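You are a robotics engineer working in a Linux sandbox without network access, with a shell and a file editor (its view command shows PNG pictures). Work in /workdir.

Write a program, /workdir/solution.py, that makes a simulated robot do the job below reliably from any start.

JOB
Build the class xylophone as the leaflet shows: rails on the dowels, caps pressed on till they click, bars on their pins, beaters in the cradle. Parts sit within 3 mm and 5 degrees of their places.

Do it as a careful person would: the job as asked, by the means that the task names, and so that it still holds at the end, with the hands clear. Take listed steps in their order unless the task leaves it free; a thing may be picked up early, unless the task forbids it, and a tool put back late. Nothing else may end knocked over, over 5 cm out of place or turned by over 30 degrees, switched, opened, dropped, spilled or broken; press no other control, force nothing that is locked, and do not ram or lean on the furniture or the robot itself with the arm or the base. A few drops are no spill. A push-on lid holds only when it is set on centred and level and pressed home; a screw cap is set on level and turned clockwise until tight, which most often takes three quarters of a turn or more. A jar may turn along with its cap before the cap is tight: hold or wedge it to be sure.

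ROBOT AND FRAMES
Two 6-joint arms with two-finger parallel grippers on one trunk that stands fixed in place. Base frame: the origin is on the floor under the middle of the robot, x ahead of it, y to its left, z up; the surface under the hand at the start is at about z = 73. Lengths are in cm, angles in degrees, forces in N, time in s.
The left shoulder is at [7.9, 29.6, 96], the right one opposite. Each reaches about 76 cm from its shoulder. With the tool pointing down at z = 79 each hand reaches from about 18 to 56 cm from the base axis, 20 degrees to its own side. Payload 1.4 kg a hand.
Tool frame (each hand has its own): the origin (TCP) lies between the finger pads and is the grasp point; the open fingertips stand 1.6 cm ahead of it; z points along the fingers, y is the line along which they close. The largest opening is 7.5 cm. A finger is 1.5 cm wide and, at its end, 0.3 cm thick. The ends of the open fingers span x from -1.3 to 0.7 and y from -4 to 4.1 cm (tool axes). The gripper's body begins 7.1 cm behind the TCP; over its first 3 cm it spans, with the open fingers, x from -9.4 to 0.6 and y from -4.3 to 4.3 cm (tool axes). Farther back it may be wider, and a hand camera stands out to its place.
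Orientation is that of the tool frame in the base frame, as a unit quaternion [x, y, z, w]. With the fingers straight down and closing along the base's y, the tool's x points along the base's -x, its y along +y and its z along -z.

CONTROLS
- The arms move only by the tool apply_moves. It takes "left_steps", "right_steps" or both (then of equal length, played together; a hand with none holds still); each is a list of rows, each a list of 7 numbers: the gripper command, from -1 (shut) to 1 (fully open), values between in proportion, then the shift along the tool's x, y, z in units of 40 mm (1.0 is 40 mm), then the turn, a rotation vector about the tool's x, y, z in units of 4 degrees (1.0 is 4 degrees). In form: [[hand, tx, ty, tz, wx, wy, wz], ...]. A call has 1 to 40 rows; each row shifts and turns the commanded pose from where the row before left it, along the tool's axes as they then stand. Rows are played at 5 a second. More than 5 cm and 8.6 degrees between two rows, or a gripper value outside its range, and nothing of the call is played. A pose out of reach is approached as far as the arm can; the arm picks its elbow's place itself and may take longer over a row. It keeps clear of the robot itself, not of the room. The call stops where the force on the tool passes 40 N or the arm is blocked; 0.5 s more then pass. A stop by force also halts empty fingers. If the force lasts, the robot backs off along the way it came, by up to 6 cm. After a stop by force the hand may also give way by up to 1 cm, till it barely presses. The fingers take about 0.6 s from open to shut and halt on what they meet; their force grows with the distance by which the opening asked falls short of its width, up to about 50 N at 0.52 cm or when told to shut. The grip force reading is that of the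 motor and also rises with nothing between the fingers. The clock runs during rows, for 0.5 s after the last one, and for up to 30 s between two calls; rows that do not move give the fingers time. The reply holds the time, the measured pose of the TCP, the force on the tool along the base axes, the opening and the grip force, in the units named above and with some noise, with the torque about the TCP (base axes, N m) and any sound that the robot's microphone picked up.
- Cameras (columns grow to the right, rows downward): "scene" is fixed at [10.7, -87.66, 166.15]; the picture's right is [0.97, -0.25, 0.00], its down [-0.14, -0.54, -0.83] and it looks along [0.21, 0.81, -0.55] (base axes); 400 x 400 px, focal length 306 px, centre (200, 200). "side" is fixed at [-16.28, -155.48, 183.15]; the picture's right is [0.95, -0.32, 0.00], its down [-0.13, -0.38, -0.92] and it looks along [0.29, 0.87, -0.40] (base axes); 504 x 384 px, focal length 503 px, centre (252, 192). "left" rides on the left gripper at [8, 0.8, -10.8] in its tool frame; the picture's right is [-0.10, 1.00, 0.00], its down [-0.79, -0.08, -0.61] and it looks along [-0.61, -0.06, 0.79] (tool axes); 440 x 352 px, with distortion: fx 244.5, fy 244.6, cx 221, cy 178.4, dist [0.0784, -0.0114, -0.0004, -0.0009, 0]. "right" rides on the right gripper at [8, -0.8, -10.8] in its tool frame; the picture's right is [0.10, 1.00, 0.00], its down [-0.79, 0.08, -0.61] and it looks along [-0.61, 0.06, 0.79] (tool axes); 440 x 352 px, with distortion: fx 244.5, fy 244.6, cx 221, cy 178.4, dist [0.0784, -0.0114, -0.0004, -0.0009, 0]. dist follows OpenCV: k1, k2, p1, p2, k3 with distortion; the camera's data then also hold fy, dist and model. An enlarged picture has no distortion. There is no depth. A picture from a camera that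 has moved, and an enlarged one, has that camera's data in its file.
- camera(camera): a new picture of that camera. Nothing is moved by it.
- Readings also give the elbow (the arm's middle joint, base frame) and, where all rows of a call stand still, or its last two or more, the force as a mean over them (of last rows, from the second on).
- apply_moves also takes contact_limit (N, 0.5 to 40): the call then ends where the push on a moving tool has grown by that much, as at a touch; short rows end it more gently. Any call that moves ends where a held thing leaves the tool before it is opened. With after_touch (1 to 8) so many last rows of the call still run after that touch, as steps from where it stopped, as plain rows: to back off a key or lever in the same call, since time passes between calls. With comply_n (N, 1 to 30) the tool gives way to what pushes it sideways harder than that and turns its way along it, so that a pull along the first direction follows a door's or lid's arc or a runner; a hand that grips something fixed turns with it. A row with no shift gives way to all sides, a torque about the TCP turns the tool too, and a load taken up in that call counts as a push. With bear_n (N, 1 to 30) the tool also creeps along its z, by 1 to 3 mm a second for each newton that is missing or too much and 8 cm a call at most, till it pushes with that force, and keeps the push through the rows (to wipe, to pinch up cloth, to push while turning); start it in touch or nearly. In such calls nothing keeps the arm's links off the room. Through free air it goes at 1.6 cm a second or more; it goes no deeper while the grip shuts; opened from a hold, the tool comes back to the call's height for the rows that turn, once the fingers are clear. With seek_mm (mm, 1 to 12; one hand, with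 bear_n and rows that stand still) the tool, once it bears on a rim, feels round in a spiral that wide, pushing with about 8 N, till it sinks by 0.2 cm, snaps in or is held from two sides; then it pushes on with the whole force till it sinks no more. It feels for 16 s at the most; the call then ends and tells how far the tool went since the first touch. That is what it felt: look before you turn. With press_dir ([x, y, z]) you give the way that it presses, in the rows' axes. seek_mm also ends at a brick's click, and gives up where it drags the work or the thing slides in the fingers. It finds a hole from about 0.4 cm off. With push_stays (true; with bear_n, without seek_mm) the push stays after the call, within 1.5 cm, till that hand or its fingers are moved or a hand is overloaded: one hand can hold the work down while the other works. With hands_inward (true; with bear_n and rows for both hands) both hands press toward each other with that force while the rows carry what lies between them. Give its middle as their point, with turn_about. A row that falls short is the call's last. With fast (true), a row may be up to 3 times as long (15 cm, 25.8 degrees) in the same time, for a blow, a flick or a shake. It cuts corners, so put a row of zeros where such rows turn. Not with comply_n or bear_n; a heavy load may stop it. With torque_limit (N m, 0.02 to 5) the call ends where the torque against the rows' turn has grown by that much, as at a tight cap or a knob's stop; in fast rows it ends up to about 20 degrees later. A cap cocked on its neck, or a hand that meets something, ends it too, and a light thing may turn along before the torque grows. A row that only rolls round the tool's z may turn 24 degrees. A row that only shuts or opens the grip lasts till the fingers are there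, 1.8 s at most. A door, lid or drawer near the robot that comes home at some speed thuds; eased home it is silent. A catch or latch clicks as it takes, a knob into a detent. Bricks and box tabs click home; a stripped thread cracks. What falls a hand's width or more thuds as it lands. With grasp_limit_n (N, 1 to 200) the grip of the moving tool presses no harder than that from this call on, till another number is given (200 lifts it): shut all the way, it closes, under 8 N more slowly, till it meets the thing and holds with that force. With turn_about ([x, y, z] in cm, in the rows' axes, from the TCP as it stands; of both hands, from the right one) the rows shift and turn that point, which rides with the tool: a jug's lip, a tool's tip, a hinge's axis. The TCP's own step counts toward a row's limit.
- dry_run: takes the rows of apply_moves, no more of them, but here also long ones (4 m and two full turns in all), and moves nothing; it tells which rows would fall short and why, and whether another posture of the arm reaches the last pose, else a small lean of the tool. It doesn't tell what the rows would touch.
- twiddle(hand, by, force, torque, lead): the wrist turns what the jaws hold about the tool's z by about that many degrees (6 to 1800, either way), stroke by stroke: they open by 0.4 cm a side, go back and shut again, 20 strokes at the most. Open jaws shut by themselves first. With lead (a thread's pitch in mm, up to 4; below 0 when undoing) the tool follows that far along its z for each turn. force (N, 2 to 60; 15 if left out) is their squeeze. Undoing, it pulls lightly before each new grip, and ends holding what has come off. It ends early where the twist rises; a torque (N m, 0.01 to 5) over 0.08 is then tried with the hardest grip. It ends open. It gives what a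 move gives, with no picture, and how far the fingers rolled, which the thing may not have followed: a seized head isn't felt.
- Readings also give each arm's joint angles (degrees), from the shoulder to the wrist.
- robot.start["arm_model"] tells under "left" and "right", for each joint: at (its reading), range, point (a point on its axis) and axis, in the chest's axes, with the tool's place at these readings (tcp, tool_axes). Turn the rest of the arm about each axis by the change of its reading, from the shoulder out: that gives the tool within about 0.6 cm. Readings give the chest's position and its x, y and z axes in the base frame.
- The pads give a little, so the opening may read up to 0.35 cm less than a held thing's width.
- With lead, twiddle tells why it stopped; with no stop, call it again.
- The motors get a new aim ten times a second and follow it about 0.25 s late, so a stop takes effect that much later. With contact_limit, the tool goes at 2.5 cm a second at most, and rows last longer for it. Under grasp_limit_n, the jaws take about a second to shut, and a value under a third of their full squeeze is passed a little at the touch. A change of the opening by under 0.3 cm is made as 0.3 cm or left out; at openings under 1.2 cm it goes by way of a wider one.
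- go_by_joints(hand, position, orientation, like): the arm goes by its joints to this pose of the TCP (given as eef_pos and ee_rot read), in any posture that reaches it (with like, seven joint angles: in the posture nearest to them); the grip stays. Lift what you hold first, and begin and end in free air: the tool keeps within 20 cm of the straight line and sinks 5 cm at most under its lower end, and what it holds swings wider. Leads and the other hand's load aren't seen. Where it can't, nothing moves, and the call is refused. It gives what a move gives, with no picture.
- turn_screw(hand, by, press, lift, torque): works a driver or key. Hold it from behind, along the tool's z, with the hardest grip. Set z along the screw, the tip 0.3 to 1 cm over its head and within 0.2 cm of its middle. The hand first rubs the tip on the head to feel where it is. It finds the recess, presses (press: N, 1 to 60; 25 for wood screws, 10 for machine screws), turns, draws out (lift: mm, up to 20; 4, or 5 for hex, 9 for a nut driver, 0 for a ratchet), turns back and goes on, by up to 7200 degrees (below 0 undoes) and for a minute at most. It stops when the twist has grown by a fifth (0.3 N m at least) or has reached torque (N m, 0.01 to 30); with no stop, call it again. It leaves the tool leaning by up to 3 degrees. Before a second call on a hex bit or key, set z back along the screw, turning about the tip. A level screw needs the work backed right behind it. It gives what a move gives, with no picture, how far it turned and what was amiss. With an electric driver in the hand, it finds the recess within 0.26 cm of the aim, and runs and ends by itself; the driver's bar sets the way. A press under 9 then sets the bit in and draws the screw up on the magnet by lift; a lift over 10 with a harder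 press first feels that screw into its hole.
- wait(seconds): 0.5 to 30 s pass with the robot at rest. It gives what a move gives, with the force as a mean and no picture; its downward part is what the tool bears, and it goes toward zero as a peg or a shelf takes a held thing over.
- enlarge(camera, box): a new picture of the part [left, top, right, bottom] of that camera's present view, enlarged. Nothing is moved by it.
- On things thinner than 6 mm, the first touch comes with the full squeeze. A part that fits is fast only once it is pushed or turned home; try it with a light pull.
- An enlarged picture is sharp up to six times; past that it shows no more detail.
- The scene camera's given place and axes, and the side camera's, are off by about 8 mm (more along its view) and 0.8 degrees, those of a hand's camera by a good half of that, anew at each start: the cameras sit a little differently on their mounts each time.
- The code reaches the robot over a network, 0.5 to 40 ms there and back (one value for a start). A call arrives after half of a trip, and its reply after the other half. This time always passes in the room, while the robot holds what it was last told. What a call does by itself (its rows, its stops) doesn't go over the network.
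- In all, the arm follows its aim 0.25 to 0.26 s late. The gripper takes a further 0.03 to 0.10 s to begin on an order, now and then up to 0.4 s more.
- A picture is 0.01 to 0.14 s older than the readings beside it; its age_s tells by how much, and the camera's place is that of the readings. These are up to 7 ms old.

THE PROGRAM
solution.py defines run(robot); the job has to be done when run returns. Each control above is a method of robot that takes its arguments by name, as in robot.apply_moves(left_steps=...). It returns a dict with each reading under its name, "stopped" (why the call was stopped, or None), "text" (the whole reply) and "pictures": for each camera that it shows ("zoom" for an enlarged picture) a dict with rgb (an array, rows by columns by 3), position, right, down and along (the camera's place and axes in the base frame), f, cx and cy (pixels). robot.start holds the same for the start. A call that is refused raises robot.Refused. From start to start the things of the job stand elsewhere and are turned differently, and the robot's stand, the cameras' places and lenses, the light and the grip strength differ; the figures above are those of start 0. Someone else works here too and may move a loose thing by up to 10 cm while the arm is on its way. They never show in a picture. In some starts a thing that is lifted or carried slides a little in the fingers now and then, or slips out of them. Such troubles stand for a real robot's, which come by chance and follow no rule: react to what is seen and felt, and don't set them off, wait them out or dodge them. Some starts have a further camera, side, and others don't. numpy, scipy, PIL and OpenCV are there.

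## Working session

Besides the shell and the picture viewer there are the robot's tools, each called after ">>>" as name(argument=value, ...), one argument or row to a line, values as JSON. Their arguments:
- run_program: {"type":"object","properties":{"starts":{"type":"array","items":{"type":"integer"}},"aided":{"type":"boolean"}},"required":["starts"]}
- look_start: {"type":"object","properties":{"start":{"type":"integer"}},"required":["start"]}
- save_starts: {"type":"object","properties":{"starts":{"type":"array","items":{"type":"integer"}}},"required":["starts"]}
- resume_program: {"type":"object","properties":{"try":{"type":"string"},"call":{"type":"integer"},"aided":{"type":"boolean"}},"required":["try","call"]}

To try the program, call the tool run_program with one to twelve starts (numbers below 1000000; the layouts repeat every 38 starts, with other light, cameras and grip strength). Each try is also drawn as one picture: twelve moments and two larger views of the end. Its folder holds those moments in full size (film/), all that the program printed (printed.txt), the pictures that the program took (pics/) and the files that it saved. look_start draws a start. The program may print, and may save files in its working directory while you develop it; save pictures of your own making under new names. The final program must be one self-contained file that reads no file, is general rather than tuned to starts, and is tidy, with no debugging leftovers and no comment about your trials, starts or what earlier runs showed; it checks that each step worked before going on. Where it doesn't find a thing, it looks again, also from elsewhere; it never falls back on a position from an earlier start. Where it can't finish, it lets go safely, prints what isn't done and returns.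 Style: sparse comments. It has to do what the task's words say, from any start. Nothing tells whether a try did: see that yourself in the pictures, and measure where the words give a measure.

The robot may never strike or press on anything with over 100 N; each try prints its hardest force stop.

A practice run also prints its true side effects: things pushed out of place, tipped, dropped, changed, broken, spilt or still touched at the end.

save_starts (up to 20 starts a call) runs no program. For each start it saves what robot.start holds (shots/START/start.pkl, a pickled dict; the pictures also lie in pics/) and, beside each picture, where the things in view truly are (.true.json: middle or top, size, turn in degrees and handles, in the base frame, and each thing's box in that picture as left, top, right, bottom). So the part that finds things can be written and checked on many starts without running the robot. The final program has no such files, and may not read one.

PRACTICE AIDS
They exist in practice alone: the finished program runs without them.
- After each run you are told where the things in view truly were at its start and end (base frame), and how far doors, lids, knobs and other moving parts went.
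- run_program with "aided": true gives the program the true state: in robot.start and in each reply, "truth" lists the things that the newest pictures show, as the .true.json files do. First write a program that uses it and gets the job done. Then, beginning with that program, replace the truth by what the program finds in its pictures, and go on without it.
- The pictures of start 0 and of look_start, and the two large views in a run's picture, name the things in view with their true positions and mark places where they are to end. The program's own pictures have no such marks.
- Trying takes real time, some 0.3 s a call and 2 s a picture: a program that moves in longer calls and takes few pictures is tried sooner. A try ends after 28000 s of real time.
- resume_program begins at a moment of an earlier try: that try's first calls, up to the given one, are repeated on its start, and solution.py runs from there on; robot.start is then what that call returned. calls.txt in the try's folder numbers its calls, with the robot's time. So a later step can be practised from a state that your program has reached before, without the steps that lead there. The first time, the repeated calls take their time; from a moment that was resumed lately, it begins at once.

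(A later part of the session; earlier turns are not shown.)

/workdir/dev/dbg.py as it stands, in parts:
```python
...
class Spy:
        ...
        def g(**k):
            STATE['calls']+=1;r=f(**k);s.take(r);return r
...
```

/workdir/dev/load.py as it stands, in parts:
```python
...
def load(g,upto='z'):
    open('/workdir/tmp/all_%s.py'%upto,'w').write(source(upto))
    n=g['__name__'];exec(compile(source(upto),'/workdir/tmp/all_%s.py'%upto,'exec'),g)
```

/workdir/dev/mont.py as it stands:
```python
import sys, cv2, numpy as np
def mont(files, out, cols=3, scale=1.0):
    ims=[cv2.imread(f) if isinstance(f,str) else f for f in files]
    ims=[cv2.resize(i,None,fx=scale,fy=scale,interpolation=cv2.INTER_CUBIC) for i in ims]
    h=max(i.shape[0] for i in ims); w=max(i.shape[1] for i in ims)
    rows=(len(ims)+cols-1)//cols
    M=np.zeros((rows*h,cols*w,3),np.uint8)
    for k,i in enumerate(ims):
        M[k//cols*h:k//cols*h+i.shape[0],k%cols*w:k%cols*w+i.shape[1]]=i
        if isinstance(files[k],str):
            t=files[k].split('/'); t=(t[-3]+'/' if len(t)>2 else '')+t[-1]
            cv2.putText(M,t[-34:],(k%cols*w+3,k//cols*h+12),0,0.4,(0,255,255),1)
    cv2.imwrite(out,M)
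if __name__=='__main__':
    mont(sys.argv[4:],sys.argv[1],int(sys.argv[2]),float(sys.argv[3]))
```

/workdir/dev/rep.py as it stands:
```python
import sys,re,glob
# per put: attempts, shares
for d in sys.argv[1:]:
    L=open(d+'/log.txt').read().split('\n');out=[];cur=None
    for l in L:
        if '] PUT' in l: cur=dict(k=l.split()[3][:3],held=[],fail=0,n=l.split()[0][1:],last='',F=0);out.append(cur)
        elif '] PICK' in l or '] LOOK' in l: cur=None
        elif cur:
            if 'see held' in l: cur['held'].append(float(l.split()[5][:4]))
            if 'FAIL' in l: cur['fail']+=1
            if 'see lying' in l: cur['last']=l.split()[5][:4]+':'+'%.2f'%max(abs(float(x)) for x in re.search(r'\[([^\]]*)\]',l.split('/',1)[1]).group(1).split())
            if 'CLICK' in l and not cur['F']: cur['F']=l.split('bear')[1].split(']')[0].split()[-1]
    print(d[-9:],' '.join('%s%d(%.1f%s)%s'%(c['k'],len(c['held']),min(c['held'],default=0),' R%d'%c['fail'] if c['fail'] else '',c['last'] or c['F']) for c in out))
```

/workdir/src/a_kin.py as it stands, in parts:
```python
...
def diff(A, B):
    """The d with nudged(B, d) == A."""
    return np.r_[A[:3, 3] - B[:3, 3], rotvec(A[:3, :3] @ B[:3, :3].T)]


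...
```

>>> run_program(
  starts=[44,76,86,78,93,104],
)

```text
start 44: the program ran to its end; ended at 980 s after 923 calls; force stops 0; side effects: none; picture: runs/024_start44/film.png
truly, at the start (base frame, cm): pinned felt rail middle [25.3, 4.0, 75.7], turned -90.0 degrees; pinned felt rail middle [29.3, 4.0, 75.7], turned -90.0 degrees; red note bar middle [46.7, -21.6, 74.7], turned -90.0 degrees; orange note bar middle [46.7, 34.5, 74.7], turned -90.0 degrees; yellow note bar middle [46.7, -31.4, 74.7], turned -90.0 degrees; green note bar middle [46.7, 24.7, 74.7], turned -90.0 degrees; teal note bar middle [46.7, -16.7, 74.7], turned -90.0 degrees; blue note bar middle [46.7, 39.4, 74.7], turned -90.0 degrees; purple note bar middle [46.7, -26.5, 74.7], turned -90.0 degrees; pink note bar middle [46.7, 29.6, 74.7], turned -90.0 degrees; xylophone beater middle [44.9, 44.2, 76.1], turned 91.0 degrees; xylophone beater middle [44.8, -36.2, 76.1], turned 91.0 degrees; black dowel cap middle [24.0, 29.8, 75.0], turned 171.0 degrees; black dowel cap middle [29.7, 26.1, 75.0], turned 5.0 degrees; black dowel cap middle [23.4, -16.3, 75.0], turned 7.0 degrees; black dowel cap middle [33.6, -30.4, 75.0], turned 11.0 degrees
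truly, at the end (base frame, cm): pinned felt rail middle [44.0, 4.0, 79.7], turned -86.0 degrees; pinned felt rail middle [52.0, 3.9, 79.7], turned -94.0 degrees; red note bar middle [48.1, 15.2, 80.2], turned 90.0 degrees; orange note bar middle [48.1, 12.1, 80.2], turned -90.0 degrees; yellow note bar middle [48.1, 8.9, 80.2], turned -90.0 degrees; green note bar middle [48.2, 5.7, 80.2], turned -90.0 degrees; teal note bar middle [48.1, 2.5, 80.2], turned -90.0 degrees; blue note bar middle [48.1, -0.7, 80.2], turned -90.0 degrees; purple note bar middle [48.0, -3.9, 80.2], turned -91.0 degrees; pink note bar middle [48.1, -7.2, 80.2], turned -90.0 degrees; xylophone beater middle [38.0, 3.1, 76.9], turned 0.0 degrees; xylophone beater middle [34.6, 3.1, 76.9], turned 0.0 degrees; black dowel cap middle [45.1, -11.7, 80.2], turned 36.0 degrees; black dowel cap middle [53.1, 19.6, 80.2], turned 5.0 degrees; purple patch lead middle [61.1, 43.0, 73.3]; purple jack plug middle [59.0, 32.2, 73.6], turned 180.0 degrees
rai@69 set rai@136 cap@174 cap@222 cap@276 cap@331 lose pink red@389 set ora@459 yel@511 [550 yellow bar isn't seated] gre@594 tea@650 blu@692 pur@737 pin@780 bea@820 bea@854 set | looks 9 real 992

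start 76: the program ran to its end; ended at 1175 s after 1047 calls; force stops 0; side effects: none; picture: runs/024_start76/film.png
truly, at the start (base frame, cm): pinned felt rail middle [22.5, 14.3, 75.6], turned 98.0 degrees; pinned felt rail middle [29.3, -1.0, 75.7], turned -90.0 degrees; red note bar middle [46.7, -26.6, 74.7], turned -90.0 degrees; orange note bar middle [46.7, 29.5, 74.7], turned -90.0 degrees; yellow note bar middle [46.7, -36.4, 74.7], turned -90.0 degrees; green note bar middle [46.7, 19.7, 74.7], turned -90.0 degrees; teal note bar middle [46.7, -21.7, 74.7], turned -90.0 degrees; blue note bar middle [47.9, 33.9, 74.7], turned 93.0 degrees; purple note bar middle [46.7, -31.5, 74.7], turned -90.0 degrees; pink note bar middle [45.1, 24.3, 74.7], turned 84.0 degrees; xylophone beater middle [44.9, 39.2, 76.1], turned 91.0 degrees; xylophone beater middle [44.8, -41.2, 76.1], turned 91.0 degrees; black dowel cap middle [30.7, 23.9, 75.0], turned 81.0 degrees; black dowel cap middle [29.4, 27.0, 75.0], turned -72.0 degrees; black dowel cap middle [28.0, -26.1, 75.0], turned 169.0 degrees; xylophone work board middle [39.6, -1.0, 74.8], turned -90.0 degrees
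truly, at the end (base frame, cm): pinned felt rail middle [44.0, -0.9, 79.7], turned 93.0 degrees; pinned felt rail middle [52.0, -0.9, 79.7], turned -94.0 degrees; red note bar middle [48.1, 10.4, 80.2], turned -90.0 degrees; orange note bar middle [48.2, 7.2, 80.2], turned -90.0 degrees; yellow note bar middle [48.1, 4.0, 80.2], turned -90.0 degrees; green note bar middle [48.2, 0.8, 80.2], turned -90.0 degrees; teal note bar middle [48.1, -2.4, 80.2], turned -90.0 degrees; blue note bar middle [48.0, -5.6, 80.2], turned 90.0 degrees; purple note bar middle [48.1, -8.9, 80.2], turned -90.0 degrees; pink note bar middle [48.1, -12.2, 80.2], turned 90.0 degrees; xylophone beater middle [37.9, -1.8, 76.9], turned 0.0 degrees; xylophone beater middle [34.8, -1.7, 76.9], turned 0.0 degrees; black dowel cap middle [53.1, 14.7, 80.2], turned 80.0 degrees; black dowel cap middle [43.1, 14.7, 80.2], turned -71.0 degrees; black power lead middle [61.1, -39.2, 73.3]; purple patch lead middle [61.1, 38.0, 73.3]
rai@116 set rai@185 set lose pink cap@258 lose cap cap@306 [315 no free way for arm] [315 no free way for arm] lose pink cap@389 cap@474 red@524 ora@574 yel@625 gre@675 tea@722 blu@776 pur@839 pin@891 bea@936 bea@974 set | looks 20 real 1241

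start 86: the program ran to its end; ended at 1148 s after 639 calls; force stops 0; side effects: none; picture: runs/024_start86/film.png
truly, at the start (base frame, cm): pinned felt rail middle [20.3, -1.0, 75.7], turned -90.0 degrees; pinned felt rail middle [24.3, -1.0, 75.7], turned -90.0 degrees; red note bar middle [41.7, -26.6, 74.7], turned -90.0 degrees; orange note bar middle [41.7, 29.5, 74.7], turned -90.0 degrees; yellow note bar middle [41.7, -36.4, 74.7], turned -90.0 degrees; green note bar middle [41.7, 19.7, 74.7], turned -90.0 degrees; teal note bar middle [41.7, -21.7, 74.7], turned -90.0 degrees; blue note bar middle [41.7, 34.4, 74.7], turned -90.0 degrees; purple note bar middle [41.7, -31.5, 74.7], turned -90.0 degrees; pink note bar middle [41.7, 24.6, 74.7], turned -90.0 degrees; xylophone beater middle [39.9, 39.2, 76.1], turned 91.0 degrees; xylophone beater middle [39.9, -41.2, 76.1], turned 91.0 degrees; black dowel cap middle [27.0, 36.1, 75.0], turned 2.0 degrees; black dowel cap middle [30.3, 33.5, 75.0], turned 170.0 degrees; black dowel cap middle [31.0, -36.8, 75.0], turned -164.0 degrees; xylophone sound box middle [38.9, -1.0, 77.3], turned -90.0 degrees
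truly, at the end (base frame, cm): pinned felt rail middle [20.3, -1.0, 75.7], turned -90.0 degrees; pinned felt rail middle [47.2, -1.0, 79.7], turned -93.0 degrees; red note bar middle [41.7, -26.6, 74.7], turned -90.0 degrees; orange note bar middle [41.7, 29.5, 74.7], turned -90.0 degrees; yellow note bar middle [41.7, -36.4, 74.7], turned -90.0 degrees; green note bar middle [41.7, 19.7, 74.7], turned -90.0 degrees; teal note bar middle [41.7, -21.7, 74.7], turned -90.0 degrees; blue note bar middle [41.7, 34.4, 74.7], turned -90.0 degrees; purple note bar middle [41.7, -31.5, 74.7], turned -90.0 degrees; pink note bar middle [41.7, 24.6, 74.7], turned -90.0 degrees; xylophone beater middle [39.9, 39.2, 76.1], turned 91.0 degrees; xylophone beater middle [39.9, -41.2, 76.1], turned 91.0 degrees; black dowel cap middle [27.0, 36.1, 75.0], turned 2.0 degrees; black dowel cap middle [30.3, 33.5, 75.0], turned 170.0 degrees; black dowel cap middle [31.0, -36.8, 75.0], turned -164.0 degrees; black power lead middle [56.1, -39.1, 73.3]
Not finished: the rail doesn't get to its place. Still to be fitted: rail, cap, cap, cap, cap, red bar, orange bar, yellow bar, green bar, teal bar, blue bar, purple bar, pink bar, beater, beater.
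rai@64 lose green lose purple lose pink rai@105 lose rail lose teal lose rail [111 rail isn't where it was] lose cap lose teal lose cap lose pink lose rail lose pink lose rail [155 rail isn't where it was] lose teal lose purple lose pink lose green [215 no free way for arm] [215 no free way for arm] lose teal lose rail lose green lose pink lose rail [268 rail isn't where it was] lose cap lose yellow lose teal lose purple lose pink lose rail lose pink lose rail [316 rail isn't where it was] lose purple lose pink lose rail lose teal lose pink lose rail [352 rail isn't where it was] lose purple lose pink lose rail lose pink lose rail [385 rail isn't where it was] lose purple lose pink lose rail lose pink lose rail [418 rail isn't where it was] lose purple lose pink lose rail lose pink lose rail [451 rail isn't where it was] lose teal lose purple lose pink [488 no free way for arm] [490 left hand fell short at row 15 (row 15: arm wo] lose teal lose rail lose green lose pink lose rail [541 rail isn't where it was] lose pink lose purple lose pink lose rail lose pink lose rail [570 rail isn't where it was] lose purple lose pink lose rail lose pink lose rail [603 rail isn't where it was] lose purple lose pink lose rail lose pink lose rail [636 rail isn't where it was] [638 rail doesn't get to its place] | looks 86 real 931

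start 78: the program ran to its end; ended at 368 s after 330 calls; force stops 0; side effects: none; picture: runs/024_start78/film.png
truly, at the start (base frame, cm): pinned felt rail middle [35.3, -1.0, 75.7], turned -90.0 degrees; pinned felt rail middle [39.3, -1.0, 75.7], turned -90.0 degrees; red note bar middle [56.7, -26.6, 74.7], turned -90.0 degrees; orange note bar middle [51.3, 28.8, 74.7], turned 89.0 degrees; yellow note bar middle [56.7, -36.4, 74.7], turned -90.0 degrees; green note bar middle [56.7, 19.7, 74.7], turned -90.0 degrees; teal note bar middle [60.3, -22.4, 74.7], turned 91.0 degrees; blue note bar middle [56.7, 34.4, 74.7], turned -90.0 degrees; purple note bar middle [56.7, -31.5, 74.7], turned -90.0 degrees; pink note bar middle [50.9, 23.8, 74.7], turned -86.0 degrees; xylophone beater middle [54.9, 39.2, 76.1], turned 91.0 degrees; xylophone beater middle [54.8, -41.2, 76.1], turned 91.0 degrees; black dowel cap middle [37.2, 19.8, 75.0], turned 145.0 degrees; black dowel cap middle [42.4, 24.8, 75.0], turned 105.0 degrees; black dowel cap middle [44.4, -35.1, 75.0], turned -9.0 degrees; black dowel cap middle [47.5, -32.0, 75.0], turned -96.0 degrees
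truly, at the end (base frame, cm): pinned felt rail middle [62.1, -1.0, 79.7], turned -93.0 degrees; pinned felt rail middle [54.0, -0.9, 79.7], turned -86.0 degrees; red note bar middle [56.7, -26.6, 74.7], turned -90.0 degrees; orange note bar middle [51.3, 28.8, 74.7], turned 89.0 degrees; yellow note bar middle [56.7, -36.4, 74.7], turned -90.0 degrees; green note bar middle [56.7, 19.7, 74.7], turned -90.0 degrees; teal note bar middle [60.3, -22.4, 74.7], turned 91.0 degrees; blue note bar middle [56.7, 34.4, 74.7], turned -90.0 degrees; purple note bar middle [56.7, -31.5, 74.7], turned -90.0 degrees; pink note bar middle [50.9, 23.8, 74.7], turned -86.0 degrees; xylophone beater middle [54.9, 39.2, 76.1], turned 91.0 degrees; xylophone beater middle [54.8, -41.2, 76.1], turned 91.0 degrees; black dowel cap middle [63.0, 14.7, 80.2], turned 133.0 degrees; black dowel cap middle [53.1, 14.7, 80.2], turned 104.0 degrees; black dowel cap middle [44.4, -35.1, 75.0], turned -9.0 degrees
Not finished: the cap can't be taken where it lies. Still to be fitted: cap, red bar, orange bar, yellow bar, green bar, teal bar, blue bar, purple bar, pink bar, beater, beater.
rai@85 lose cap lose cap rai@140 cap@181 cap@228 cap@272 lose blue cap@329 [329 cap can't be taken where it lies] | looks 9 real 398

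start 93: the program ran to its end; ended at 633 s after 645 calls; force stops 0; side effects: none; picture: runs/024_start93/film.png
truly, at the start (base frame, cm): pinned felt rail middle [30.3, -16.0, 75.7], turned -90.0 degrees; pinned felt rail middle [34.3, -16.0, 75.7], turned -90.0 degrees; red note bar middle [51.7, -41.6, 74.7], turned -90.0 degrees; orange note bar middle [35.7, 15.7, 74.7], turned 111.0 degrees; yellow note bar middle [51.7, -51.4, 74.7], turned -90.0 degrees; green note bar middle [51.7, 4.7, 74.7], turned -90.0 degrees; teal note bar middle [51.7, -36.7, 74.7], turned -90.0 degrees; blue note bar middle [57.4, 18.9, 74.7], turned -91.0 degrees; purple note bar middle [51.7, -46.5, 74.7], turned -90.0 degrees; pink note bar middle [51.7, 9.6, 74.7], turned -90.0 degrees; xylophone beater middle [49.9, 24.2, 76.1], turned 91.0 degrees; xylophone beater middle [49.9, -56.2, 76.1], turned 91.0 degrees; black dowel cap middle [35.3, 5.7, 75.0], turned 60.0 degrees; black dowel cap middle [34.9, -41.8, 75.0], turned -91.0 degrees; xylophone work board middle [44.6, -16.0, 74.8], turned -90.0 degrees; xylophone sound box middle [48.9, -16.0, 77.3], turned -90.0 degrees
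truly, at the end (base frame, cm): pinned felt rail middle [49.0, -16.1, 79.7], turned -86.0 degrees; pinned felt rail middle [57.0, -16.1, 79.7], turned -94.0 degrees; red note bar middle [53.1, -4.8, 80.2], turned -90.0 degrees; orange note bar middle [53.0, -8.0, 80.2], turned 90.0 degrees; yellow note bar middle [52.9, -11.4, 80.2], turned -90.0 degrees; green note bar middle [51.7, 4.7, 74.7], turned -90.0 degrees; teal note bar middle [51.7, -36.7, 74.7], turned -90.0 degrees; blue note bar middle [57.4, 18.9, 74.7], turned -91.0 degrees; purple note bar middle [51.7, -46.5, 74.7], turned -90.0 degrees; pink note bar middle [51.7, 9.6, 74.7], turned -90.0 degrees; xylophone beater middle [49.9, 24.2, 76.1], turned 91.0 degrees; xylophone beater middle [49.9, -56.2, 76.1], turned 91.0 degrees; black dowel cap middle [56.1, -31.7, 80.2], turned 60.0 degrees; black dowel cap middle [50.1, -31.7, 80.2], turned -83.0 degrees; xylophone work board middle [44.6, -16.0, 74.8], turned -90.0 degrees; black power plug middle [64.0, -42.9, 73.6], turned 0.0 degrees
Not finished: the yellow bar can't be taken where it lies. Still to be fitted: yellow bar, green bar, teal bar, blue bar, purple bar, pink bar, beater, beater.
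rai@60 lose green rai@100 lose pink cap@162 [169 cap has moved] cap@210 cap@251 cap@297 red@351 [452 red bar doesn't go on] set [517 red bar isn't seated] ora@557 yel@599 [644 yellow bar isn't seated] [644 yellow bar can't be taken where it lies] | looks 7 real 666

start 104: the program ran to its end; ended at 740 s after 701 calls; force stops 0; side effects: none; picture: runs/024_start104/film.png
truly, at the start (base frame, cm): pinned felt rail middle [24.7, -8.9, 75.7], turned 89.0 degrees; pinned felt rail middle [29.3, -16.0, 75.7], turned -90.0 degrees; red note bar middle [46.7, -41.6, 74.7], turned -90.0 degrees; orange note bar middle [29.5, 18.8, 74.7], turned -85.0 degrees; yellow note bar middle [46.7, -51.4, 74.7], turned -90.0 degrees; green note bar middle [46.7, 4.7, 74.7], turned -90.0 degrees; teal note bar middle [46.7, -36.7, 74.7], turned -90.0 degrees; blue note bar middle [48.9, 28.5, 73.5], turned -88.0 degrees; purple note bar middle [46.7, -46.5, 74.7], turned -90.0 degrees; pink note bar middle [46.7, 9.6, 74.7], turned -90.0 degrees; xylophone beater middle [44.9, 24.2, 76.1], turned 91.0 degrees; xylophone beater middle [44.8, -56.2, 76.1], turned 91.0 degrees; black dowel cap middle [29.4, 5.2, 75.0], turned -16.0 degrees; black dowel cap middle [55.8, 10.8, 75.0], turned 34.0 degrees; black dowel cap middle [36.1, -47.9, 75.0], turned 11.0 degrees; black dowel cap middle [29.4, -39.6, 75.0], turned -34.0 degrees
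truly, at the end (base frame, cm): pinned felt rail middle [44.0, -16.0, 79.7], turned 94.0 degrees; pinned felt rail middle [52.0, -16.0, 79.7], turned -93.0 degrees; red note bar middle [48.0, -4.7, 80.2], turned -90.0 degrees; orange note bar middle [47.9, -7.8, 80.2], turned 90.0 degrees; yellow note bar middle [48.1, -11.0, 80.2], turned -90.0 degrees; green note bar middle [48.0, -14.2, 80.2], turned -90.0 degrees; teal note bar middle [48.1, -17.6, 80.2], turned -90.0 degrees; blue note bar middle [48.9, 28.5, 73.5], turned -88.0 degrees; purple note bar middle [46.7, -46.5, 74.7], turned -90.0 degrees; pink note bar middle [46.7, 9.6, 74.7], turned -90.0 degrees; xylophone beater middle [44.9, 24.2, 76.1], turned 91.0 degrees; xylophone beater middle [44.8, -56.2, 76.1], turned 91.0 degrees; black dowel cap middle [45.1, -31.7, 80.2], turned 16.0 degrees; black dowel cap middle [51.2, -31.7, 80.2], turned 11.0 degrees; black power plug middle [59.0, -43.0, 73.6], turned 0.0 degrees; xylophone work board middle [39.6, -16.0, 74.8], turned -90.0 degrees
Not finished: the blue bar can't be taken where it lies. Still to be fitted: blue bar, purple bar, pink bar, beater, beater.
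rai@73 lose pink rai@120 cap@160 lose cap cap@210 cap@288 cap@343 [384 stopped in row 5 (right hand): arm was blocked] [387 cap isn't seated] red@436 ora@484 [499 no free way for arm] set yel@559 gre@609 tea@648 blu@700 [700 blue bar can't be taken where it lies] | looks 8 real 829
```

```bash
cd /workdir; python3 dev/rep.py runs/024*
```

```text
_start104 rai3(0.8)0.85:0.10 rai3(0.9)0.89:0.04 cap3(1.0)-10. cap4(1.0)-21. cap4(0.9)-21. cap3(0.8)0 cap3(0.9)-25. red3(0.9)0.95:0.18 ora1(0.8)0 ora4(0.9)0.99:0.22 yel4(0.9)0.98:0.14 gre3(0.9)0.97:0.16 tea4(0.9)0.98:0.17
4_start44 rai3(0.8)0.85:0.16 rai3(0.9)0.90:0.06 cap3(1.0)-29. cap4(0.8)-21. cap4(0.9)-21. cap4(0.9)-21. red3(0.9)0.95:0.14 ora4(1.0)0.97:0.15 yel3(0.8)0.94:0.25 yel3(0.9)0.99:0.17 gre4(0.9)0.95:0.17 tea3(0.9)0.97:0.16 blu3(0.9)0.97:0.17 pur3(0.8)0.95:0.17 pin3(0.8)0.98:0.17 bea3(1.0)0.91:0.05 bea3(0.9)0.98:0.15
4_start76 rai3(0.8)0.83:0.15 rai3(0.9)0.85:0.09 cap3(1.0)-29. cap4(0.9)-29. cap6(0.8)-29. cap4(0.9)-21. red3(0.8)0.88:0.14 ora4(0.9)0.90:0.22 yel3(0.6)0.84:0.19 gre3(0.9)0.92:0.23 tea5(0.9)0.99:0.17 blu4(0.9)0.98:0.20 pur4(0.7)0.95:0.23 pin3(0.7)0.92:0.14 bea3(0.8)0.94:0.03 bea3(1.0)0.98:0.15
4_start78 rai5(0.7)0.72:0.18 rai3(0.8)0.86:0.04 cap3(1.0)-3. cap3(0.8)-21. cap4(0.9)-25.
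4_start86 rai3(0.8)0.87:0.05
4_start93 rai3(0.7)0.82:0.09 rai5(0.9)0.84:0.07 cap3(1.0)-16. cap3(0.8)-21. cap3(0.8)-16. cap4(0.8)-33. red9(0.8)0 red4(0.8)0.88:0.21 red3(0.8)0.86:0.19 ora3(0.8)0.90:0.16 yel3(0.6)0.77:0.20
```

```bash
cd /workdir; grep -v "step z" runs/024_start86/log.txt | awk -F'[][ ]' '$2>=105 && $2<=118' | cut -c1-190 | head -24; python3 dev/mont.py tmp/m.png 2 1 $(ls runs/024_start86/v01{11,16,55}*.jpg | head -8)
```

```text
[105 114]   reg r OK 0.96/288 [ 0.02 -0.02 -0.02] [ 0.02  0.01 -0.04] sd [0.03 0.04 0.04]
[105 114]   see lying rail 0.87/865 [ 0.04 -0.01  0.05] [-0.17  0.48  0.02] box [ 8.3  -0.01  4.05] tilt 0.5
[105 114] PICK rail right at [20.33 -2.5  74.22] pitch 0 yaw -0 cost 0.6 open 4.6 to [39.23 -2.5  78.2 ]
[106 116]   fingers 4.59 -> 4.62
[111 122]   reg r FAIL 0.46/129 [0. 0. 0.] [0. 0. 0.] sd [0.08 0.08 0.07]
[111 122]   see lying rail 0.00/54 [-0.   -0.01  0.  ] [-0.   -0.   -0.07] box [-18.67  -0.01   0.02] tilt 0.1
[111 122] LOSE rail
[111 122] LOSE teal
[111 122] LOSE rail
[111 122] TROUBLE the rail isn't where it was
[112 124]   fingers 5.12 -> 5.11
[113 126] LOOK [-18.67  -0.     0.  ] 19 0.72
[115 129]   fingers 7.50 -> 7.51
[118 131]   reg r OK 0.61/140 [-0.02  0.06 -0.01] [ 0.06 -0.    0.08] sd [0.05 0.07 0.06]
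[118 131]   see lying teal 0.77/36 [ 0.2  -0.02 -0.07] [-3.    0.36 -0.24] box [  2.83 -20.78  -0.07] tilt 3.0
[118 131]    missing ['rail', 'green', 'purple', 'pink']
[118 131] LOOK [-23.  -6.   0.] 19 0.72ls: cannot access 'runs/024_start86/v0116*.jpg': No such file or directory
```

View /workdir/tmp/m.png

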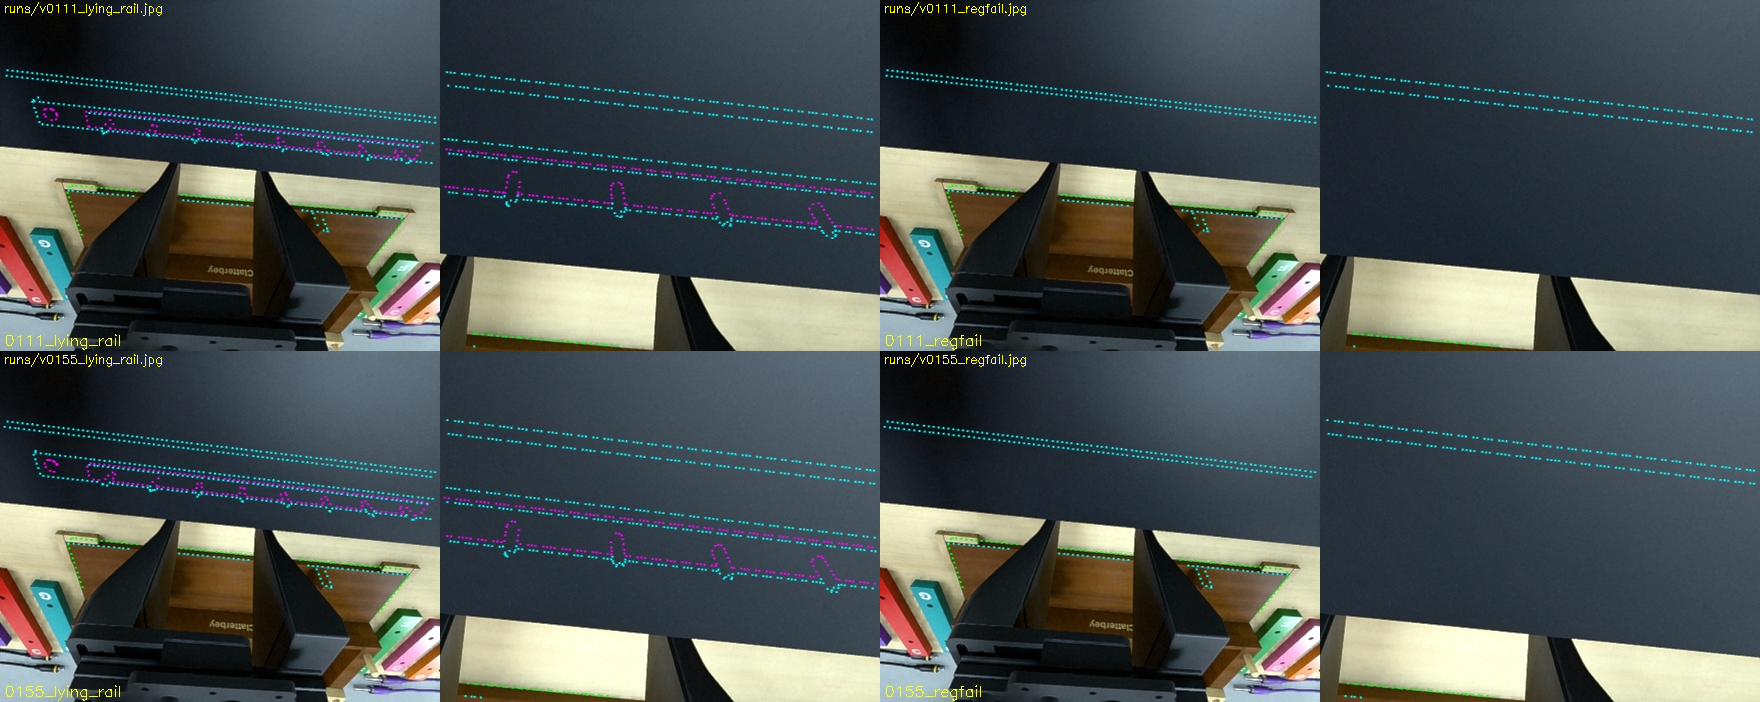

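```bash
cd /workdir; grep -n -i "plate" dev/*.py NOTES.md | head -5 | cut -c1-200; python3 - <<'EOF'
import json,glob,cv2,numpy as np
np.set_printoptions(precision=2,suppress=True)
pl=[]
for f in sorted(glob.glob('runs/024_start86/pics/*_zoom.json'))[:90]:
    d=json.load(open(f));p=np.array(d['position'])
    if d['f']>300 or p[0]>17.5 or abs(p[1])>22: continue
    im=cv2.imread(f[:-4]+'png').astype(float);g=cv2.GaussianBlur(im[:,:,2],(0,0),1);pts=[]
    for u in (10,40,70,370,400,430):
        c=g[:230,u];k=np.flatnonzero((c[:-6]<95)&(c[6:]>c[:-6]+45))
        if len(k): k=k[0]+np.argmax(np.diff(c[k[0]:k[0]+12]));pts.append((u,k+.5))
    if len(pts)<6: continue
    R=np.array([d['right'],d['down'],d['along']]);r=np.array([[(u-d['cx'])/d['f'],(v-d['cy'])/d['f'],1] for u,v in pts])@R
    s=r[:,0]/-r[:,2];print(f[-13:],p,s)
    if np.ptp(s)<.25: pl.append((p[0],p[2],np.median(s)))
pl=np.array(pl);A=np.c_[np.ones(len(pl)),pl[:,2]];print(np.linalg.lstsq(A,pl[:,0]+pl[:,1]*pl[:,2],rcond=None)[:2])
EOF
```

```text
023_zoom.json [ 10.31   9.93 104.31] [0.39 0.37 0.36 0.22 0.22 0.2 ]
060_zoom.json [ 11.24 -13.92 103.92] [0.31 0.31 0.31 0.28 0.28 0.27]
083_zoom.json [15.67 -8.26 92.84] [0.17 0.16 0.16 0.13 0.13 0.12]
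091_zoom.json [16.07 -8.28 88.33] [0.23 0.23 0.23 0.21 0.2  0.2 ]
131_zoom.json [11.55 -5.   93.04] [0.68 0.68 0.68 0.7  0.7  0.7 ]
140_zoom.json [  8.34  -5.32 104.37] [0.44 0.44 0.44 0.43 0.43 0.43]
184_zoom.json [11.56 -5.21 92.68] [0.72 0.72 0.72 0.74 0.74 0.74]
192_zoom.json [  8.27  -5.41 104.33] [0.45 0.44 0.44 0.43 0.43 0.43]
(array([16.38, 85.95]), array([0.74]))
```

```bash
cd /workdir; echo 93; grep -v "step z\|reg . OK\|fingers" runs/024_start93/log.txt | awk -F'[][ ]' '$2>=351 && $2<=520' | cut -c1-150 | head -50; echo 104;  grep -v "reg . OK" runs/024_start104/log.txt | awk -F'[][ ]' '($2>=374 && $2<=387) || ($2>=494 && $2<=500)' | cut -c1-170
```

```text
93
[351 368] PICK red right at [ 49.32 -42.62  74.2 ] pitch 15 yaw 0 cost 0.6 open 4.0 to [50.74 -5.8  79.62]
[357 376]   see lying red 0.93/283 [ 0.07  0.   -0.06] [-0.04  0.22  0.09] box [  2.89 -25.62  -0.06] tilt 0.2
[363 381]   see lying red 0.91/294 [-0.03 -0.01 -0.  ] [-0.06 -0.01 -0.04] box [  2.86 -25.63  -0.06] tilt 0.3
[365 384] PUT red [ 4.24 11.2   5.42]
[370 392]   see held red 0.92/210 [-0.03 -0.01  0.09] [0.08 0.4  0.1 ] box [ 3.97 11.32  9.29] tilt 0.8
[382 400]   see held red 0.91/211 [-0.01 -0.    0.  ] [0.06 0.08 0.06] box [ 4.07 11.08  8.93] tilt 1.2
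[386 404]      bear [-0. -0. -3.] [50.84 -5.71 84.46] F [7.25 3.98 3.91] gap 2.37 
[387 406]      bear [-0. -0. -6.] [50.81 -5.72 84.33] F [-2.19 -1.29  4.85] gap 2.37 
[396 411]   see held red 0.91/210 [-0.02 -0.    0.02] [-0.07  0.42  0.13] box [ 3.17 12.3   7.51] tilt 0.9
[400 416]      bear [-0. -0. -3.] [50.9  -5.76 83.63] F [7.13 3.76 4.67] gap 2.37 
[401 417]      bear [-0. -0. -6.] [50.88 -5.78 83.54] F [4.16 2.23 5.98] gap 2.37 
[405 419]   see held red 0.87/201 [-0. -0.  0.] [-0.07  0.06  0.02] box [ 3.59 11.17  7.58] tilt 1.9
[409 423]      bear [-0. -0. -3.] [50.83 -5.93 83.49] F [2.01 1.01 3.41] gap 2.37 
[410 425]      bear [-0. -0. -6.] [50.84 -5.96 83.41] F [-3.25 -1.93  4.91] gap 2.37 
[416 428]   see held red 0.87/200 [-0.01 -0.    0.01] [ 0.03 -0.06 -0.02] box [ 3.75 11.42  7.27] tilt 0.3
[420 433]      bear [-0. -0. -3.] [50.43 -5.92 83.35] F [-7.49 -4.25  0.67] gap 2.37 
[421 434]      bear [-0. -0. -6.] [50.43 -5.93 83.23] F [-4.45 -2.05  4.61] gap 2.37 
[427 438]   see held red 0.83/189 [-0.02 -0.    0.03] [-0.01  0.52 -0.02] box [ 3.83 11.37  7.61] tilt 1.5
[431 442]      bear [-0. -0. -3.] [50.83 -5.79 83.41] F [-1.51 -0.47  1.92] gap 2.37 
[432 444]      bear [-0. -0. -6.] [50.83 -5.8  83.35] F [6.24 3.04 6.99] gap 2.37 
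[436 446]   see held red 0.82/188 [ 0.01 -0.   -0.01] [-0.11 -0.49  0.03] box [ 3.89 11.44  7.29] tilt 0.2
[439 449]      bear [-0. -0. -3.] [50.32 -5.68 83.38] F [-4.38 -2.83  1.59] gap 2.37 
[440 450]      bear [-0. -0. -6.] [50.32 -5.68 83.26] F [5.73 2.85 6.91] gap 2.37 
[447 455]   see held red 0.89/202 [-0.01  0.   -0.  ] [-0.08  1.2  -0.01] box [ 3.86 10.47  7.38] tilt 2.8
[450 458]      bear [-0. -0. -3.] [50.71 -6.   83.44] F [-3.31 -1.69  1.7 ] gap 2.37 
[451 460]      bear [-0. -0. -6.] [50.71 -6.02 83.28] F [0.67 0.   5.27] gap 2.37 
[452 461] TROUBLE the red bar doesn't go on
[453 462] SET red [-2. 21.  0.]
[458 467]   see held red 0.95/215 [ 0.04 -0.   -0.05] [-0.22  0.72  0.05] box [-2.32 20.86  3.94] tilt 0.9
[463 473] PICK red right at [44.5  4.  74.2] pitch 15 yaw 0 cost 0.8 open 4.0 to [50.74 -5.8  79.62]
[469 477]   see lying red 0.94/322 [ 0.26 -0.23  1.09] [ 1.18  0.22 -0.38] box [-1.74 20.77  1.09] tilt 1.2
[476 482]   see lying red 0.93/348 [-0.06  0.07  0.02] [0.05 0.11 0.38] box [-1.8  20.84  1.11] tilt 1.3
[478 485] PUT red [ 4.24 11.2   5.42]
[483 490]   see held red 0.87/210 [0.03 0.   0.1 ] [0.03 0.18 0.52] box [ 4.39 11.1   9.14] tilt 0.3
[488 492]   see held red 0.81/197 [ 0.01 -0.    0.01] [ 0.02 -0.15 -0.03] box [ 4.22 11.15  7.54] tilt 1.2
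[493 497]      bear [-0. -0. -3.] [48.64 -5.63 83.18] F [-0.91 -0.9   1.78] gap 2.4 
[494 499]      bear [-0. -0. -6.] [48.61 -5.61 83.12] F [6.18 3.16 6.4 ] gap 2.4 
[500 502]   see held red 0.75/175 [-0.   -0.02  0.02] [-0.02  0.58 -0.41] box [ 4.08 10.92  7.68] tilt 1.4
[512 510]   see held red 0.86/196 [-0.03  0.02 -0.06] [0.03 0.72 0.1 ] box [ 4.08 11.08  5.6 ] tilt 0.3
[517 516]   see lying red 0.88/276 [-0.21 -0.12  0.19] [0.15 0.48 0.13] box [ 4.03 11.08  5.61] tilt 0.5
[517 516] TROUBLE the red bar isn't seated
[517 516] PICK red right at [50.53 -5.92 79.81] pitch 20 yaw 0 cost 1.0 open 4.0 to [50.74 -5.8  79.62]
104
[374 424]      step z 81.39 [0.25 0.03 0.23] [ 0.5  -0.85  0.38] F [-3.  0.  1.] | aim [-0.12  1.87  0.08 -0.9   0.43  0.06] went [-0.04  0.96  0.01 -1.08 -0.25 -0.06]
[375 424]      step z 81.42 [0.23 0.02 0.25] [ 0.57 -1.09  0.19] F [ 3. -0.  1.] | aim [-0.12  0.32  0.93 -0.26  0.62  0.41] went [-0.01 -0.07  0.3  -0.52  0.06  0.21]
[376 425]      step z 81.22 [0.22 0.03 0.05] [ 0.52 -1.37  0.26] F [-1.  1.  2.] | aim [-0.12  1.29  0.76 -0.26  0.53  0.06] went [ 0.04  0.48  0.35 -1.11 -0.04 -0.05]
[378 425]   see held cap 0.82/23 [-0.01  0.03  0.01] [ 0.08 -0.17  0.  ] box [  1.54 -15.59   5.38] tilt 1.7
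[379 427]      bear [ -0.  -0. -10.] [ 43.43 -32.02  81.06] F [-0.47  0.74  9.7 ] gap 1.44 
[380 428]      bear [ -0.  -0. -16.] [ 43.36 -32.01  80.86] F [-0.44  0.21 14.41] gap 1.44 
[381 430]      bear [ -0.  -0. -21.] [ 43.24 -31.88  80.57] F [-1.86 -0.3  17.32] gap 1.44 
[382 431]      bear [ -0.  -0. -25.] [ 42.89 -31.8   79.95] F [-4.09 -0.48 21.49] gap 1.44 
[383 433]      bear [ -0.  -0. -29.] [ 42.75 -31.78  79.71] F [-4.62 -0.43 25.08] gap 1.44 
[384 435]    REPLY {'stopped': 'stopped in row 5 (right hand): the arm was blocked; the commanded pose is now the measured one', 'stops so far': 1, 'stopped in row 5 (rig
[384 435] TROUBLE stopped in row 5 (right hand): the arm was blocked; the commanded pose is now the measured one
[385 436]    REPLY {'stops so far': 1}
[385 436]      bear [-0. -0. -0.] [ 43.57 -31.81  80.75] F [-6.54  0.75  4.43] gap 1.44 
[386 438]    REPLY {'stops so far': 1}
[386 438]   fingers 1.96 -> 1.94
[387 440]    REPLY {'stops so far': 1}
[387 440] TROUBLE the cap isn't seated
[494 546]    REPLY {'stops so far': 1}
[494 546]      step z 77.04 [0.13 0.13 0.07] [ 0.3  -0.03 -0.06] F [3. 6. 1.] | aim [-0.12  1.2   0.17 -0.73 -0.5  -0.07] went [ 0.07  0.21  0.3  -0.82 -0.01 -0.02]
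[495 547]    REPLY {'stops so far': 1}
[495 547]      step z 76.26 [-0.08 -0.2  -0.36] [-0.57  0.59 -0.05] F [-4. -8.  0.] | aim [-0.12  1.37  0.17 -0.12 -0.58 -0.07] went [-0.04  0.75  0.18  0.13 -0.26 -0.03]
[497 547]   reg r FAIL 0.92/34 [0. 0. 0.] [0. 0. 0.] sd [0.1  0.06 0.06]
[497 547]   see lying orange 0.94/319 [-0.1   0.07 -0.02] [-0.    0.16  0.1 ] box [-14.36  34.88   0.09] tilt 0.7
[498 549]    REPLY {'stops so far': 1}
[498 549]   fingers 0.00 -> 2.40
[499 550]    REPLY {'stops so far': 1}
[499 550] PUT orange [4.24 8.   5.42]
[499 550] TROUBLE no free way for the arm
[500 552]    REPLY {'stops so far': 1}
[500 552]   fingers 0.00 -> 2.40
[500 552] SET orange [-14.  27.   0.]
```

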